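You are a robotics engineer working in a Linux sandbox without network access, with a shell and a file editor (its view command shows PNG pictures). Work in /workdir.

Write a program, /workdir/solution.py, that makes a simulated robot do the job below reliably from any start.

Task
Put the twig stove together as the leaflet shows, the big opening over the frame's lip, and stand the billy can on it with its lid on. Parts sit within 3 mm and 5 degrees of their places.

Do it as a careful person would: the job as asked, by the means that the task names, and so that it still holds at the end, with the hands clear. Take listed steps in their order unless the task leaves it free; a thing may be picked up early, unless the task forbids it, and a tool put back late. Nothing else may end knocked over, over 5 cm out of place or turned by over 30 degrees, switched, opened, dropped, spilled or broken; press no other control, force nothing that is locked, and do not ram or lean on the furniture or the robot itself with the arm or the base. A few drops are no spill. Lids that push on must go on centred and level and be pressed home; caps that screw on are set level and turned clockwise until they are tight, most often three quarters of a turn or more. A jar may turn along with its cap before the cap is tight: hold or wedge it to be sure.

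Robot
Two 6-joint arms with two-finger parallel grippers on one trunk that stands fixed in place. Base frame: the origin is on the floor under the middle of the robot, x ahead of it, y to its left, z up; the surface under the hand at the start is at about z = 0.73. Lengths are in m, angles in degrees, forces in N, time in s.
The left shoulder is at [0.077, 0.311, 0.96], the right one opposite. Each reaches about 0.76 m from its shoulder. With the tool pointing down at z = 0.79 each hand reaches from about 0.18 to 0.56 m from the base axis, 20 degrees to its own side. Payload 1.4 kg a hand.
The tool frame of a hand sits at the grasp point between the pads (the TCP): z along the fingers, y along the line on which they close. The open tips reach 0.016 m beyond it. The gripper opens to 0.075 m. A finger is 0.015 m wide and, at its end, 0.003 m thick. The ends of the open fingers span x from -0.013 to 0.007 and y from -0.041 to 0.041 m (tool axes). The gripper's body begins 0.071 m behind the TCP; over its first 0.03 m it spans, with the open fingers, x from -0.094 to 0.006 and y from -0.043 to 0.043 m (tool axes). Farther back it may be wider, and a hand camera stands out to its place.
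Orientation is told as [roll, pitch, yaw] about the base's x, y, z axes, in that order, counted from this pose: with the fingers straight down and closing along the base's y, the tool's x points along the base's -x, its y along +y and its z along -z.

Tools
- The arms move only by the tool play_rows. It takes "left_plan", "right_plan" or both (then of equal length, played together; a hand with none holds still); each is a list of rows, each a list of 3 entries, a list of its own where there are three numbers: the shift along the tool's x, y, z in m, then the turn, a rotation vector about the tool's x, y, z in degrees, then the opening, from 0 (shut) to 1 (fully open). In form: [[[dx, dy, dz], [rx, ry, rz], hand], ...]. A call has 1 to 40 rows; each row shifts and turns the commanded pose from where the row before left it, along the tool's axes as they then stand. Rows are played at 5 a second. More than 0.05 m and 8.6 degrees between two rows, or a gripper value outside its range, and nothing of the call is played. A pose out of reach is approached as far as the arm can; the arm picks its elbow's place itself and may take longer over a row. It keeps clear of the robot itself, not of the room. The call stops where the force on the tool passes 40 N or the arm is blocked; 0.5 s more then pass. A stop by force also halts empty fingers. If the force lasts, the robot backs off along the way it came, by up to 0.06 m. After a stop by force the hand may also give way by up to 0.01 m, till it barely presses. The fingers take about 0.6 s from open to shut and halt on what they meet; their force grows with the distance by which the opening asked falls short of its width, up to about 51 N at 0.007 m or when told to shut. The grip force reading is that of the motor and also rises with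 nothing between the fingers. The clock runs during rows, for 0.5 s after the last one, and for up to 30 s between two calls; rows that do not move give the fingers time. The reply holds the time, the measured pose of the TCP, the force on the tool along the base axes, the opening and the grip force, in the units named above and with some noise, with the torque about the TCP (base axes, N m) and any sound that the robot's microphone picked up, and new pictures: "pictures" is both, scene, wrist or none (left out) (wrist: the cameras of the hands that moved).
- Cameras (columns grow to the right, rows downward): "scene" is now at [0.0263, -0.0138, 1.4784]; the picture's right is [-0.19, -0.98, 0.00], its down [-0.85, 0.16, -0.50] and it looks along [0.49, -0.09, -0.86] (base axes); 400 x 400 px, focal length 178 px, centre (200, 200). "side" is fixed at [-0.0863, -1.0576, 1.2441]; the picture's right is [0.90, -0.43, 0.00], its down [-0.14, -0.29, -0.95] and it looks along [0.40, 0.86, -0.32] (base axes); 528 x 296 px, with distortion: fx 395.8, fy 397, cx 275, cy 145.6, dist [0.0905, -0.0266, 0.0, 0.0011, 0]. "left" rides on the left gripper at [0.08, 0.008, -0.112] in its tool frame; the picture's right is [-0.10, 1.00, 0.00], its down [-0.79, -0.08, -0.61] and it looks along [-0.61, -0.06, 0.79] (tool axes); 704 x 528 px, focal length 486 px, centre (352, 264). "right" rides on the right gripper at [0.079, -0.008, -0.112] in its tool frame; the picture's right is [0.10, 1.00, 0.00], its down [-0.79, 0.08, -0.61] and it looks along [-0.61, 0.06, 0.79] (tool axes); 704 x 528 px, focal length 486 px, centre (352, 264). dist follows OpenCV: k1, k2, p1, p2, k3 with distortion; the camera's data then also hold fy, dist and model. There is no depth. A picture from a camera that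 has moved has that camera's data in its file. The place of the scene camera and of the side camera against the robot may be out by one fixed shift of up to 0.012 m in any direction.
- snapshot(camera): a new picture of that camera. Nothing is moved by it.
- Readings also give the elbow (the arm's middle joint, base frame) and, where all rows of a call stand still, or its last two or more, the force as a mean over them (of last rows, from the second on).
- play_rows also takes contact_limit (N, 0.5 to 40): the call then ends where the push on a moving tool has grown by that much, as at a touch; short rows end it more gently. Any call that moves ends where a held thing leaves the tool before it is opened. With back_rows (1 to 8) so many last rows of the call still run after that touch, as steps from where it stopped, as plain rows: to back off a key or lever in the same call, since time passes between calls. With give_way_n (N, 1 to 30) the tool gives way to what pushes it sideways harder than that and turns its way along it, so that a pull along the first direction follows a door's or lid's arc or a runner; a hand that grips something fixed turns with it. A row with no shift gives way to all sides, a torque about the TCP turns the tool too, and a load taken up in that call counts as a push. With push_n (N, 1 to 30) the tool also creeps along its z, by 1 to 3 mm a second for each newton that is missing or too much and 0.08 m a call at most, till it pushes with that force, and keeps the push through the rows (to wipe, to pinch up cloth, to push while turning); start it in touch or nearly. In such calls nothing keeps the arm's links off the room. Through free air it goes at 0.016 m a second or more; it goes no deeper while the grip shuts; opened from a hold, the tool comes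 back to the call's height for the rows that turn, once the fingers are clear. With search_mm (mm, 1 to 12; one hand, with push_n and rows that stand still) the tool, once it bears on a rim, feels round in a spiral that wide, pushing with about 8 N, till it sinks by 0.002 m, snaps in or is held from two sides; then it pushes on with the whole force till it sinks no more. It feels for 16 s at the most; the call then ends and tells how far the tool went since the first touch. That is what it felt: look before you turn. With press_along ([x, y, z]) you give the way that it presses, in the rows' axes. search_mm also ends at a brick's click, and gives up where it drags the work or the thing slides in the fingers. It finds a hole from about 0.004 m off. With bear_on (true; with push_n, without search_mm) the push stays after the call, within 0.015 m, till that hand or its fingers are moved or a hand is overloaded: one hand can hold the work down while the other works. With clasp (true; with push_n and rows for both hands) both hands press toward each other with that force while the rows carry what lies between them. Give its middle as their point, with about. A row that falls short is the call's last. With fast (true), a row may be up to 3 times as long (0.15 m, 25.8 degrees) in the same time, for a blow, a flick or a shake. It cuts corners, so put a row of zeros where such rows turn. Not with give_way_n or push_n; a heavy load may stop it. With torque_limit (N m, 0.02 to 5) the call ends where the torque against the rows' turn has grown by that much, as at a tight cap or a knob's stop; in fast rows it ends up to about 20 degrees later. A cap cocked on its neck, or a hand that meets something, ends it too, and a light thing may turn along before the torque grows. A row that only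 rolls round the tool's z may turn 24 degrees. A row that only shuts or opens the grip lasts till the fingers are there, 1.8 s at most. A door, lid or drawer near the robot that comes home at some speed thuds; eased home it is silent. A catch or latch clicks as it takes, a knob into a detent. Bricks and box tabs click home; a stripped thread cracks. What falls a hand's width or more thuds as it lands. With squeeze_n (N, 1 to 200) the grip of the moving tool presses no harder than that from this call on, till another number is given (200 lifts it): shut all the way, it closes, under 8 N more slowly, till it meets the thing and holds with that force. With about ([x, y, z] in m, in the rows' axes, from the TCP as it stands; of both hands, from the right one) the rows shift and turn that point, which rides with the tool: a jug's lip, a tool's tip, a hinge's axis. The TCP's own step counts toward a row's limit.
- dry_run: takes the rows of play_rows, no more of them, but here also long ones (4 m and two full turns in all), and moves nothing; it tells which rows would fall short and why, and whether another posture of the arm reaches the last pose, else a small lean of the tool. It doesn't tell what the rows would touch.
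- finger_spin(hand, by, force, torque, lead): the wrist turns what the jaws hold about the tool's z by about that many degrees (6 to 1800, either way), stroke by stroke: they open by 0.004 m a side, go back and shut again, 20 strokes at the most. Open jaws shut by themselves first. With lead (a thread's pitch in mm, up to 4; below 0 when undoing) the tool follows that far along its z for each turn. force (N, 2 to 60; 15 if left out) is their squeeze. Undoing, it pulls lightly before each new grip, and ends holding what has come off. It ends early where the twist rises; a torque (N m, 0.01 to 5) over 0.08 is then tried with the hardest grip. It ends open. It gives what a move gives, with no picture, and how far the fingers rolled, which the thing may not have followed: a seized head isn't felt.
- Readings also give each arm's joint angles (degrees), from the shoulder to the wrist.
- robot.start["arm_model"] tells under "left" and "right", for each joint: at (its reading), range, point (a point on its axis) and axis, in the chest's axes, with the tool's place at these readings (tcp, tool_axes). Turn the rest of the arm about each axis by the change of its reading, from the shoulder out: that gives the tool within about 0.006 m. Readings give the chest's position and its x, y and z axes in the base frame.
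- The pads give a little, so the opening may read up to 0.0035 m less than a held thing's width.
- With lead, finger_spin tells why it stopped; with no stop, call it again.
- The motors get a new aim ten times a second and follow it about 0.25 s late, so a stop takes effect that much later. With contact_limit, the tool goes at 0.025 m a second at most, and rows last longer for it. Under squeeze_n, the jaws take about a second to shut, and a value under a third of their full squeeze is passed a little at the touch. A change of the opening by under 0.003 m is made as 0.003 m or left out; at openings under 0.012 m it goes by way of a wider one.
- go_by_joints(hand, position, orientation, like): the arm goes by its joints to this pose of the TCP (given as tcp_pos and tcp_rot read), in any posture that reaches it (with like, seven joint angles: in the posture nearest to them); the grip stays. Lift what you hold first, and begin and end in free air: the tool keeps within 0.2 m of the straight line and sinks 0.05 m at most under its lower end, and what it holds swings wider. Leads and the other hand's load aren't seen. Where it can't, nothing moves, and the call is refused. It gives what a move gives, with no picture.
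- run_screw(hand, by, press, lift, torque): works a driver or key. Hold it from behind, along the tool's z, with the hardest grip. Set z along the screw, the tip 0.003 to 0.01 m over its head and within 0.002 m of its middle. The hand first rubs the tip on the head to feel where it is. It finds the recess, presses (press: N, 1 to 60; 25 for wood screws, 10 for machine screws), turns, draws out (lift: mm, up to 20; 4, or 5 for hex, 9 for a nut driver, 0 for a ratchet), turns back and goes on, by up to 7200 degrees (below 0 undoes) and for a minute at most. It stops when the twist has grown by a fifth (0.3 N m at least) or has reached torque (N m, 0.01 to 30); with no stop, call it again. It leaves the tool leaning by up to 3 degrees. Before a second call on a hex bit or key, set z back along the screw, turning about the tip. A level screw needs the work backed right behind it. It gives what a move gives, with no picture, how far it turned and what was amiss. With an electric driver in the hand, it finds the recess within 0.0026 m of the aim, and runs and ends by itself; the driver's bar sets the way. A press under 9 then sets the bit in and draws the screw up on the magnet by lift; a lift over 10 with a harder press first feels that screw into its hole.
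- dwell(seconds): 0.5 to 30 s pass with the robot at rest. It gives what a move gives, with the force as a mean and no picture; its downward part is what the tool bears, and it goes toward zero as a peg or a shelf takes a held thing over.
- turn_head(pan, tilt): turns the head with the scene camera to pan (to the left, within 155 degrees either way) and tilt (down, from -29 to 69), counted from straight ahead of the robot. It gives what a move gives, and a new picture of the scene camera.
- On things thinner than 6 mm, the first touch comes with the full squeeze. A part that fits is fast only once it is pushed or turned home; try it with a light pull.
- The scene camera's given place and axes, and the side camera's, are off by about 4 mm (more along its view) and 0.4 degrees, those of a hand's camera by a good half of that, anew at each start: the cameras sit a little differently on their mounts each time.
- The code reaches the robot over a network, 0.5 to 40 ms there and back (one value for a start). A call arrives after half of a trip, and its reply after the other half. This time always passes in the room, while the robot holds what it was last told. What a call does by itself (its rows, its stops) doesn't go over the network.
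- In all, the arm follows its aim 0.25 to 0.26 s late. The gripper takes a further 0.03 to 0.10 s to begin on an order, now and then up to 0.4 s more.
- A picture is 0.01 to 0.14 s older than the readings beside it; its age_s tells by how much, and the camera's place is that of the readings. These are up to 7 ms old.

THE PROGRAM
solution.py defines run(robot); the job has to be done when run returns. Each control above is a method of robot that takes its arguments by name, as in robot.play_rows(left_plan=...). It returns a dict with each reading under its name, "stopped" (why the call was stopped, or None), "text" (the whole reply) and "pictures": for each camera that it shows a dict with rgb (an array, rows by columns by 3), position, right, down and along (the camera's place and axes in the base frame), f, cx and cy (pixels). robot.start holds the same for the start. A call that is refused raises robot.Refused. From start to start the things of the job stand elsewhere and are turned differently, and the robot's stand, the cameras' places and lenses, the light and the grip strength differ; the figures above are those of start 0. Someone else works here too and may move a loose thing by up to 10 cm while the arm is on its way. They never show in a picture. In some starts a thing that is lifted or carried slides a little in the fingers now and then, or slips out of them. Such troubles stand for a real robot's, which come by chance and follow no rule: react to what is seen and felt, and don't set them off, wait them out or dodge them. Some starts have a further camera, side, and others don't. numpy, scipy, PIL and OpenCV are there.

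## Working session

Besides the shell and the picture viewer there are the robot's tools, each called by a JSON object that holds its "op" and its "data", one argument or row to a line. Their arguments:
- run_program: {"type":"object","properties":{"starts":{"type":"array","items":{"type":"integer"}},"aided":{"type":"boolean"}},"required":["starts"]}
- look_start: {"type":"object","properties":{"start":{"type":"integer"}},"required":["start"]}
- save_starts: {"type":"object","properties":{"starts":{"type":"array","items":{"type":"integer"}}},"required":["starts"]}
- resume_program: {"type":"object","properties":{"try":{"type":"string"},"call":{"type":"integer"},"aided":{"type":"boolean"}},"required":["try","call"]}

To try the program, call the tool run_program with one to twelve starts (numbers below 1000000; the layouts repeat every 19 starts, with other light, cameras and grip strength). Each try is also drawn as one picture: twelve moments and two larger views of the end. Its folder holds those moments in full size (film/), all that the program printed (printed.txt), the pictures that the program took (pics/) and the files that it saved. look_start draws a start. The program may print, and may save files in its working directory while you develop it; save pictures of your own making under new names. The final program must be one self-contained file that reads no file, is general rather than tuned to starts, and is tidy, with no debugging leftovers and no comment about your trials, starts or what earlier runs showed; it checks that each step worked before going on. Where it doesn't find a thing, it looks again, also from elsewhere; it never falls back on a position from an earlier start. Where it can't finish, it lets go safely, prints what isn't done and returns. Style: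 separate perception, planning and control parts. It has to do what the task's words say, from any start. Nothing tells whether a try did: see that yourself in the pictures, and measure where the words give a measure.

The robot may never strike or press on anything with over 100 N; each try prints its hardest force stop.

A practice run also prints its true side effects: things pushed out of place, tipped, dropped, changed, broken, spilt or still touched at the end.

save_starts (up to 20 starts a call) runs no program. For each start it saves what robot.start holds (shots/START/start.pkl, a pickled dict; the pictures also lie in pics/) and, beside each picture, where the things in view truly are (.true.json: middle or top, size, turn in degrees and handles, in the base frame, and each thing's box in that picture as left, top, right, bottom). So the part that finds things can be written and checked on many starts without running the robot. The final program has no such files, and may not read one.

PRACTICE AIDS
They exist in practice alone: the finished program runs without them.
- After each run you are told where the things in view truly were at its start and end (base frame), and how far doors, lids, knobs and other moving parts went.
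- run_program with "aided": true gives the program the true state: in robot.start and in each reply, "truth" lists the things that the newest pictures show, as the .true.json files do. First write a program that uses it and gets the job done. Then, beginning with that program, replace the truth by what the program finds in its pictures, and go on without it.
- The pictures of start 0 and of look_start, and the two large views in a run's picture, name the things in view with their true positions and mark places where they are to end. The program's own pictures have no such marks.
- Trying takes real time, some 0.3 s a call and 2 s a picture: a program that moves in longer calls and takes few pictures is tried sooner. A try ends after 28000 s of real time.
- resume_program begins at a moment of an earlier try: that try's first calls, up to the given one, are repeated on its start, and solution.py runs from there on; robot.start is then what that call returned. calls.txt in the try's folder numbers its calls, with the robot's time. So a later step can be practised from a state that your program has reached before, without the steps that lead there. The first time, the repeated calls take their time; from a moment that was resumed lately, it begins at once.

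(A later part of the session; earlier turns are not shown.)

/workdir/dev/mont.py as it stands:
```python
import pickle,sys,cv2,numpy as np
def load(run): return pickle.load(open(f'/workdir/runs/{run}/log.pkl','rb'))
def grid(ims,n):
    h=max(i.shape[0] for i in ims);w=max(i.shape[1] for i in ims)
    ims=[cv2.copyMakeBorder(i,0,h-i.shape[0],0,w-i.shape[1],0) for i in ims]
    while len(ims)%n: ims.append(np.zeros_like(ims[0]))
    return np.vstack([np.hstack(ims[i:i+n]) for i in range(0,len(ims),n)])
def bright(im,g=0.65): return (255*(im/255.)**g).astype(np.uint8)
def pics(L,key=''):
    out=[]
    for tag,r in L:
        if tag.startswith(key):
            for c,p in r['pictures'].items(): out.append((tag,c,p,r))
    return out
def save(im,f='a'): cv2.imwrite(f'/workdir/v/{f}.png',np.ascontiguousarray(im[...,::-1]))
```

```bash
cd /workdir; cat src/03_shapes.py src/04_vision.py; cat dev/lib.py dev/lay.py
```

```text
# ======================================================================================================
# The kit: shapes (in mm here, in m once built) and the places that the leaflet shows
# ======================================================================================================

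class Shape:
    """A thing's edges for the cameras, and its bulk for sight lines and clearance."""

    def __init__(self, symmetry=1):
        self.symmetry = symmetry
        self.points, self.directions = np.zeros((0, 3)), np.zeros((0, 3))
        self.boxes, self.rounds = np.zeros((0, 3, 2)), []

    def edges(self, corners, closed=False):
        corners = np.array(list(corners) + list(corners[:1]) * closed, float) * MM
        for a, b in zip(corners, corners[1:]):
            length = np.linalg.norm(b - a)
            count = max(1, round(length / (3 * MM)))
            self.points = np.vstack([self.points, a + (b - a) * (np.arange(count)[:, None] + 0.5) / count])
            self.directions = np.vstack([self.directions, np.tile((b - a) / length, (count, 1))])

    def circle(self, centre, radius, axes=(0, 1)):
        angles = np.linspace(0, 2 * np.pi, max(12, round(2 * radius)), endpoint=False)[:, None]
        u, v = np.eye(3)[list(axes)]
        outward, along = np.cos(angles) * u + np.sin(angles) * v, np.cos(angles) * v - np.sin(angles) * u
        self.points = np.vstack([self.points, (centre + radius * outward) * MM])
        self.directions = np.vstack([self.directions, along])

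    def bulk(self, x, y, z):
        self.boxes = np.vstack([self.boxes, np.sort([[x, y, z]]) * MM])

    def box(self, x, y, z):
        self.bulk(x, y, z)
        plan = [(x[0], y[0]), (x[1], y[0]), (x[1], y[1]), (x[0], y[1])]
        for height in z:
            self.edges([(*corner, height) for corner in plan], closed=True)
        for corner in plan:
            self.edges([(*corner, height) for height in z])

    def cylinder(self, radius, z, hollow=False):
        self.rounds.append((radius * MM, z[0] * MM, z[1] * MM, hollow))
        for height in z:
            self.circle((0, 0, height), radius)

    def outline(self, eye):
        """Edge points and their directions, with the flanks of round parts as seen from eye."""
        points, directions = [self.points], [self.directions]
        for radius, low, high, _ in self.rounds:
            heights = np.arange(low + 3 * MM, high - 2 * MM, 2 * MM)[:, None]
            half = np.arccos(radius / max(np.hypot(*eye[:2]), radius))
            for angle in np.arctan2(eye[1], eye[0]) + np.array([-half, half]):
                points.append(radius * np.array([np.cos(angle), np.sin(angle), 0]) + heights * (0, 0, 1))
                directions.append(0 * heights + (0, 0, 1))
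        return np.vstack(points), np.vstack(directions)

    def hides(self, eye, points):
        """Which points the shape hides from eye."""
        rays = eye - points
        rays[abs(rays) < 1e-9] = 1e-9
        inside = 0.1 * MM
        low = (self.boxes[:, :, 0] + inside - points[:, None]) / rays[:, None]
        high = (self.boxes[:, :, 1] - inside - points[:, None]) / rays[:, None]
        enter, leave = np.minimum(low, high).max(2), np.maximum(low, high).min(2)
        hidden = ((enter < leave) & (leave > 0) & (enter < 1)).any(1)
        for radius, bottom, top, hollow in self.rounds:
            square = (rays[:, :2] ** 2).sum(1)
            middle = -(rays[:, :2] * points[:, :2]).sum(1) / square
            reach = middle ** 2 - ((points[:, :2] ** 2).sum(1) - (radius - inside) ** 2) / square
            walls = middle + np.sqrt(np.maximum(reach, 0)) * [[-1], [1]]
            ends = np.sort(([[bottom + inside], [top - inside]] - points[:, 2]) / rays[:, 2], 0)
            if hollow:
                met = ((walls > np.maximum(ends[0], 0)) & (walls < np.minimum(ends[1], 1))).any(0)
            else:
                met = np.maximum(np.maximum(walls[0], ends[0]), 0) < np.minimum(np.minimum(walls[1], ends[1]), 1)
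            hidden |= met & (reach > 0)
        return hidden

    def distance(self, points):
        """Distance of points from the bulk, below 0 inside it."""
        beyond = [np.maximum(box[:, 0] - points, points - box[:, 1]) for box in self.boxes]
        for radius, bottom, top, _ in self.rounds:
            beyond.append(np.stack([np.hypot(points[..., 0], points[..., 1]) - radius,
                                    np.maximum(bottom - points[..., 2], points[..., 2] - top)], -1))
        return np.min([np.linalg.norm(np.maximum(b, 0), axis=-1) + np.minimum(b.max(-1), 0) for b in beyond], 0)

    def skeleton(self, gap=0.014):
        """Edge points that lie about gap apart."""
        cells = np.round(self.points / gap)
        outer_first = np.argsort(-np.linalg.norm(self.points - self.points.mean(0), axis=1))
        return self.points[outer_first[np.unique(cells[outer_first], axis=0, return_index=True)[1]]]


def frame_shape():
    shape = Shape()
    shape.box((-62, 62), (-62, 62), (8, 12))
    for a, b in itertools.product((-1, 1), repeat=2):
        shape.bulk((45 * a, 59 * a), (45 * b, 59 * b), (12, 99))
        for x, y in ((59, 59), (59, 45), (45, 59), (45, 45), (45, 50.6), (45, 53.4), (50.6, 45), (53.4, 45)):
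            shape.edges([(a * x, b * y, 14), (a * x, b * y, 96)])
        for z in (12, 100):
            shape.edges([(45 * a, 59 * b, z), (59 * a, 59 * b, z), (59 * a, 45 * b, z)])
    shape.box((-39, 39), (-98, -95), (8, 19.5))
    shape.bulk((-39, 39), (-98, -62), (8, 10))
    for x, z in itertools.product((-39, 39), (8, 10)):
        shape.edges([(x, -95, z), (x, -62, z)])
    return shape


def grate_shape():
    shape = Shape(symmetry=2)
    for y in range(-39, 40, 13):
        shape.box((-49, 49), (y - 4, y + 4), (15, 17.5))
    for x in (-41.5, 41.5):
        shape.box((x - 1.5, x + 1.5), (-49, 49), (0, 15))
    shape.box((-3.1, 3.1), (-13, 13), (17.5, 37.6))
    return shape


def plate_shape(feed):
    shape = Shape(symmetry=2)
    notch = ((-4, 100), (-1.7, 97.5), (-1.7, 92), (1.7, 92), (1.7, 97.5), (4, 100))
    top = [] if feed else [(middle + x, z) for middle in (-24, 24) for x, z in notch]
    for y in (-1, 1):
        shape.edges([(x, y, z) for x, z in [(-49.5, 0), (-49.5, 100), *top, (49.5, 100), (49.5, 0)]], closed=True)
    if feed:
        for z in (30, 74):
            shape.edges([(-25, 0, z), (25, 0, z)])
        for x in (-30, 30):
            shape.edges([(x, 0, 35), (x, 0, 69)])
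    for x, z in itertools.product(range(-32, 33, 16), (10,) if feed else (10, 78)):
        shape.circle((x, 0, z), 3.7, axes=(0, 2))
    shape.bulk((-49.5, 49.5), (-1, 1), (0, 100))
    return shape


def bar_shape():
    shape = Shape(symmetry=2)
    half = [(55, 0), (58, -6), (64, -6), (64, 24)]
    for y in (-1, 1):
        shape.edges([(x, y, z) for x, z in half + [(-x, z) for x, z in half[::-1]]], closed=True)
    shape.bulk((-64, 64), (-1, 1), (0, 24))
    return shape


def can_shape():
    shape = Shape()
    shape.cylinder(44, (2, 68), hollow=True)
    for z in (3, 68):
        shape.circle((0, 0, z), 41.1)
    shape.box((44, 84.8), (-6.5, 6.5), (46.5, 55.8))
    return shape


def lid_shape():
    shape = Shape(symmetry=0)
    shape.cylinder(45, (5, 8))
    shape.cylinder(9.9, (16.4, 30))
    return shape


def block_shape(width, depth, height, symmetry):
    shape = Shape(symmetry)
    shape.box((-width / 2, width / 2), (-depth / 2, depth / 2), (0, height))
    return shape


FRAME, GRATE, BAR, CAN, LID = frame_shape(), grate_shape(), bar_shape(), can_shape(), lid_shape()
FEED_PLATE, VENT_PLATE = plate_shape(feed=True), plate_shape(feed=False)
RACK, REST = block_shape(124.8, 189.4, 22, symmetry=1), block_shape(80, 70, 15.6, symmetry=2)

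RACK_SLOTS = [shift(0, y * MM, 6 * MM) @ turn('x', 2.4) for y in (-75, -25, 25, 75)]
REST_SLOTS = [shift(0, y * MM, 7.6 * MM) for y in (-21, 21)]


# ======================================================================================================
# Perception: fitting edge models to one picture
# ======================================================================================================

Edges = namedtuple('Edges', 'points pixels normals slopes owners')
Fit = namedtuple('Fit', 'pose information pull hits count owners')

ORIENTATIONS = 8
EDGE_NOISE = 0.7
INDEPENDENT_POINTS = 40
CHANCE_HITS = 0.3


def camera_pose(picture):
    u, _, v = np.linalg.svd(np.array([picture['right'], picture['down'], picture['along']]).T)
    return pose(u @ v, picture['position'])


def project(picture, points):
    """Pixels of points that are given in the camera's axes."""
    depth = np.maximum(points[..., 2:], 0.01)
    return points[..., :2] / depth * picture['f'] + (picture['cx'] - 0.5, picture['cy'] - 0.5)


def free_view(picture, mount, opening):
    """The part of a hand camera's picture that its own gripper leaves free."""
    free = np.ones(picture['rgb'].shape[:2], np.uint8)
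    finger = np.array([(8, -1, 17), (-9, -1, 17), (8, 4, 17), (-9, 4, 17), (9, 13, -40), (9, 25, -66),
                       (9, -1, -66), (-60, -1, -66), (-60, 25, -66)]) * MM + (0, opening * FULL_OPENING / 2, 0)
    body = np.array(list(itertools.product((-90, 9), (-48, 48), (-66, -110)))) * MM
    for part in (finger, finger * (1, -1, 1), body):
        corners = project(picture, apply(inverse(mount), part))
        cv2.fillConvexPoly(free, cv2.convexHull(corners.astype(np.int32)), 0)
    return cv2.erode(free, np.ones((13, 13), np.uint8), borderValue=0) > 0


def visible_edges(picture, free, place, members, blocked):
    """The edge points that a camera sees of a rigid group.

    place is the group's pose in the camera's axes, members are (shape, pose in the group), and blocked
    tells for points in the camera's axes whether something else hides them.
    """
    eye = inverse(place)[:3, 3]
    outlines = [shape.outline(apply(inverse(at), eye)) for shape, at in members]
    points = np.vstack([apply(at, p) for (p, _), (_, at) in zip(outlines, members)])
    directions = np.vstack([d @ at[:3, :3].T for (_, d), (_, at) in zip(outlines, members)])
    owners = np.repeat(np.arange(len(members)), [len(p) for p, _ in outlines])
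    seen = apply(place, points)
    pixels = project(picture, seen)
    tangents = project(picture, apply(place, points + directions * MM)) - pixels
    lengths = np.linalg.norm(tangents, axis=1) + 1e-9
    keep = ((seen[:, 2] > 0.03) & (lengths * seen[:, 2] > 0.25 * MM * picture['f'])
            & (pixels > 0).all(1) & (pixels < free.shape[::-1]).all(1))
    keep[keep] = free[pixels[keep, 1].astype(int), pixels[keep, 0].astype(int)]
    for shape, at in members:
        keep[keep] = ~shape.hides(apply(inverse(at), eye), apply(inverse(at), points[keep]))
    keep[keep] = ~blocked(seen[keep])
    normals = tangents[keep, ::-1] * (-1, 1) / lengths[keep, None]
    seen = seen[keep]
    across = np.column_stack([normals, -(normals * seen[:, :2]).sum(1) / seen[:, 2]]) * picture['f'] / seen[:, 2:]
    across = across @ place[:3, :3]
    slopes = np.hstack([across, np.cross(points[keep], across)])
    return Edges(points[keep], pixels[keep], normals, slopes, owners[keep])


def edge_information(slopes, weights):
    """Weights of edge points as measurements; neighbours share their errors, so they count for less."""
    weights = weights * min(1, INDEPENDENT_POINTS / (weights.sum() + 1e-9)) / EDGE_NOISE ** 2
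    return slopes.T @ (slopes * weights[:, None]), weights


class Photo:
    """A hand camera's picture, prepared for finding edge models in it."""

    def __init__(self, picture, free):
        self.picture, self.free = picture, free
        image = picture['rgb'].astype(np.float32)
        self.image = cv2.GaussianBlur(np.log(image + 0.35 * np.median(image)), (0, 0), 0.7)
        self.random = np.random.default_rng(0)
        self.levels = self._edge_maps()

    def _edge_maps(self):
        """How edge-like each pixel is for each orientation, at four degrees of blur."""
        gx, gy = (cv2.Sobel(self.image, cv2.CV_32F, *order, scale=1 / 8) for order in ((1, 0), (0, 1)))
        xx, xy, yy = (cv2.blur(cv2.transform(g, np.full((1, 3), 1 / 3)), (3, 3)) for g in (gx * gx, gx * gy, gy * gy))
        angles = np.arange(ORIENTATIONS) * np.pi / ORIENTATIONS
        across = [np.sqrt(np.maximum(c * c * xx + 2 * c * s * xy + s * s * yy, 0))
                  for c, s in zip(np.cos(angles).tolist(), np.sin(angles).tolist())]
        pyramids = []
        for k in range(ORIENTATIONS):
            strength = np.maximum(across[k] - across[k - ORIENTATIONS // 2], 0) * self.free
            pyramid = [strength / (strength + 0.03)]
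            for _ in range(3):
                pyramid.append(cv2.pyrDown(pyramid[-1]))
            pyramids.append([np.pad(cv2.GaussianBlur(m, (0, 0), 0.7) - 0.7 * cv2.GaussianBlur(m, (0, 0), 3), 1)
                             for m in pyramid])
        return [np.array(maps) for maps in zip(*pyramids)]

    def _scores(self, edges, places, level):
        maps = self.levels[level]
        bins = np.round(np.arctan2(edges.normals[:, 1], edges.normals[:, 0]) / np.pi * ORIENTATIONS).astype(int)
        pixels = project(self.picture, apply(places.astype(np.float32), edges.points.astype(np.float32)))
        cells = np.clip(pixels / 2 ** level + 1.5, 0, np.array(maps.shape[:0:-1]) - 1).astype(int)
        return maps[bins % ORIENTATIONS, cells[..., 1], cells[..., 0]].mean(1)

    def _draw(self, covariance, count):
        return self.random.normal(size=(count, 6)) @ np.linalg.cholesky(covariance).T

    def _search(self, edges, place, covariance, modes):
        """Poses near place at which the edges fit well, with their scores: a coarse to fine random search."""
        total = len(edges.points)
        edges = Edges(*(column[::max(1, total // 130)] for column in edges))
        metric = edges.slopes.T @ edges.slopes / len(edges.points)
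        prior = np.linalg.inv(covariance)
        start = int(np.clip(np.log2(np.sqrt(np.trace(metric @ covariance)) / 2.5), 0, 2))
        volume = np.sqrt(np.linalg.det(np.eye(6) + covariance @ metric / 4 ** start))
        motions = self._draw(covariance, int(np.clip(30 * volume, 300, 6000)))
        motions = motions[np.argsort(-self._scores(edges, place @ twist(motions), start))]
        found = []
        while len(motions) and len(found) < modes:
            best, apart = motions[:1], motions - motions[0]
            motions = motions[((apart @ metric) * apart).sum(1) > 4 ** (start + 1)]
            for level in (start, start, max(start - 1, 0), max(start - 1, 0), 0):
                steps = self._draw(np.linalg.inv(metric / 4 ** level / 0.7 + prior), 160)
                trials = np.vstack([best, best[np.arange(160) % len(best)] + steps])
                scores = self._scores(edges, place @ twist(trials), level) - 0.002 * ((trials @ prior) * trials).sum(1)
                best = trials[np.argsort(-scores)[:8]]
            found.append((scores.max() * np.sqrt(total), place @ twist(best[0])))
        return found

    def _nearest_edges(self, edges, blur):
        """For each edge point the offset to the picture's nearest edge, and that edge's weight."""
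        span = np.arange(-int(2.5 * blur) - 1.5, int(2.5 * blur) + 1.6, 0.5)
        profile = 0
        for along in range(-2, 3):
            centres = edges.pixels + along * edges.normals[:, ::-1] * (-1, 1)
            grid = (centres[:, None] + span[:, None] * edges.normals[:, None]).astype(np.float32)
            profile = profile + cv2.remap(self.image, grid, None, cv2.INTER_LINEAR, borderMode=cv2.BORDER_REPLICATE)
        slope = np.sqrt((((profile[:, 2:] - profile[:, :-2]) / 5) ** 2).mean(2))
        before, middle, after, span = slope[:, :-2], slope[:, 1:-1], slope[:, 2:], span[2:-2]
        merit = np.minimum(middle, 0.08) * (middle >= before) * (middle > after) * np.exp(-0.5 * (span / blur) ** 2)
        peak = np.arange(len(merit)), merit.argmax(1)
        vertex = 0.25 * (before - after)[peak] / ((before - 2 * middle + after)[peak] - 1e-9)
        weights = np.clip((middle[peak] - 0.007) / 0.025, 0, 1) * (merit[peak] > 0)
        return span[peak[1]] + np.clip(vertex, -0.5, 0.5), weights

    def _refine(self, edges_at, place, expected, covariance):
        prior = np.linalg.inv(covariance)
        for blur in (2.0, 1.4, 1.0, 1.0):
            edges = edges_at(place)
            if len(edges.points) < 12:
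                return None
            offsets, strengths = self._nearest_edges(edges, blur)
            motion, back = np.zeros(6), motion_between(place, expected)
            for _ in range(4):
                misses = offsets - edges.slopes @ motion
                information, weights = edge_information(edges.slopes, strengths / (1 + (misses / (0.5 * blur)) ** 2))
                motion = np.linalg.solve(information + prior, edges.slopes.T @ (weights * offsets) + prior @ back)
            place = place @ twist(motion)
        misses = offsets - edges.slopes @ motion
        hits = strengths * (abs(misses) < 1)
        return Fit(place, information, edges.slopes.T @ (weights * misses), hits, len(hits), edges.owners)

    def match(self, members, guesses, covariance, blocked):
        """The best fit of a rigid group near any of the guessed poses (camera's axes), or None."""
        def edges_at(place):
            return visible_edges(self.picture, self.free, place, members, blocked)

        found = []
        for guess in guesses:
            edges = edges_at(guess)
            if len(edges.points) >= 12:
                modes = 6 if len(guesses) == 1 else 2
                found += [(*mode, guess) for mode in self._search(edges, guess, covariance, modes)]
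        found.sort(key=lambda mode: -mode[0])
        fits = [self._refine(edges_at, place, guess, covariance) for _, place, guess in found[:2 + len(guesses) // 3]]
        return max(filter(None, fits), key=lambda fit: (fit.hits - CHANCE_HITS).sum(), default=None)

import glob,sys,time,pickle
sys.path.insert(0,'/workdir/dev')
import mont
for _f in sorted(glob.glob('/workdir/src/0*.py')): exec(compile(open(_f).read(),_f,'exec'))
np.set_printoptions(suppress=True,precision=3,linewidth=170)
def rd(r,h): return pose(Rotation.from_euler('xyz',r[h+'_tcp_rot'],degrees=True).as_matrix(),r[h+'_tcp_pos'])@TOOL_DOWN
def overlay(pic,free,items,s=2,blocked=lambda p:np.zeros(len(p),bool)):
    im=cv2.resize(mont.bright(pic['rgb']),None,fx=s,fy=s,interpolation=cv2.INTER_CUBIC)
    for place,members in items:
        e=visible_edges(pic,free,place,members,blocked)
        for u,k in zip(e.pixels,e.normals):
            t=np.array([-k[1],k[0]]);a=((u+t+.5)*s-.5)*16;b=((u-t+.5)*s-.5)*16
            cv2.line(im,tuple(map(int,a)),tuple(map(int,b)),(255,0,0),1,cv2.LINE_AA,4)
    return im
OFF={'stove frame':(0,-.018),'billy can':(.0205,0),'feed plate':(0,-.0769)}
def truth_pose(t): 
    return on_bench(*t['centre'][:2],t['yaw'])@shift(*(-np.array(OFF.get(t['name'],(0,0)))))
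I4=np.eye(4)
GROUP={'stove frame':[(FRAME,I4)],'fire grate':[(GRATE,I4)],'billy can':[(CAN,I4)],'billy lid':[(LID,I4)],
 'plate holder':[(RACK,I4)]+[(VENT_PLATE if k else FEED_PLATE,RACK_SLOTS[k]) for k in range(4)],'bar rest':[(REST,I4)]+[(BAR,s) for s in REST_SLOTS]}
from lib import *
import kin
def layout(s):
    T=kin.things(s);o={}
    for k,n in(('frame','stove frame'),('grate','fire grate'),('can','billy can'),('lid','billy lid'),('rack','feed plate')): o[k]=truth_pose(T[n][0])
    b=T['pot bar'];o['rest']=on_bench(*np.mean([x['centre'][:2] for x in b],0),b[0]['yaw'])
    return o
SH=dict(frame=FRAME,grate=GRATE,can=CAN,lid=LID,rack=RACK,rest=REST)
```

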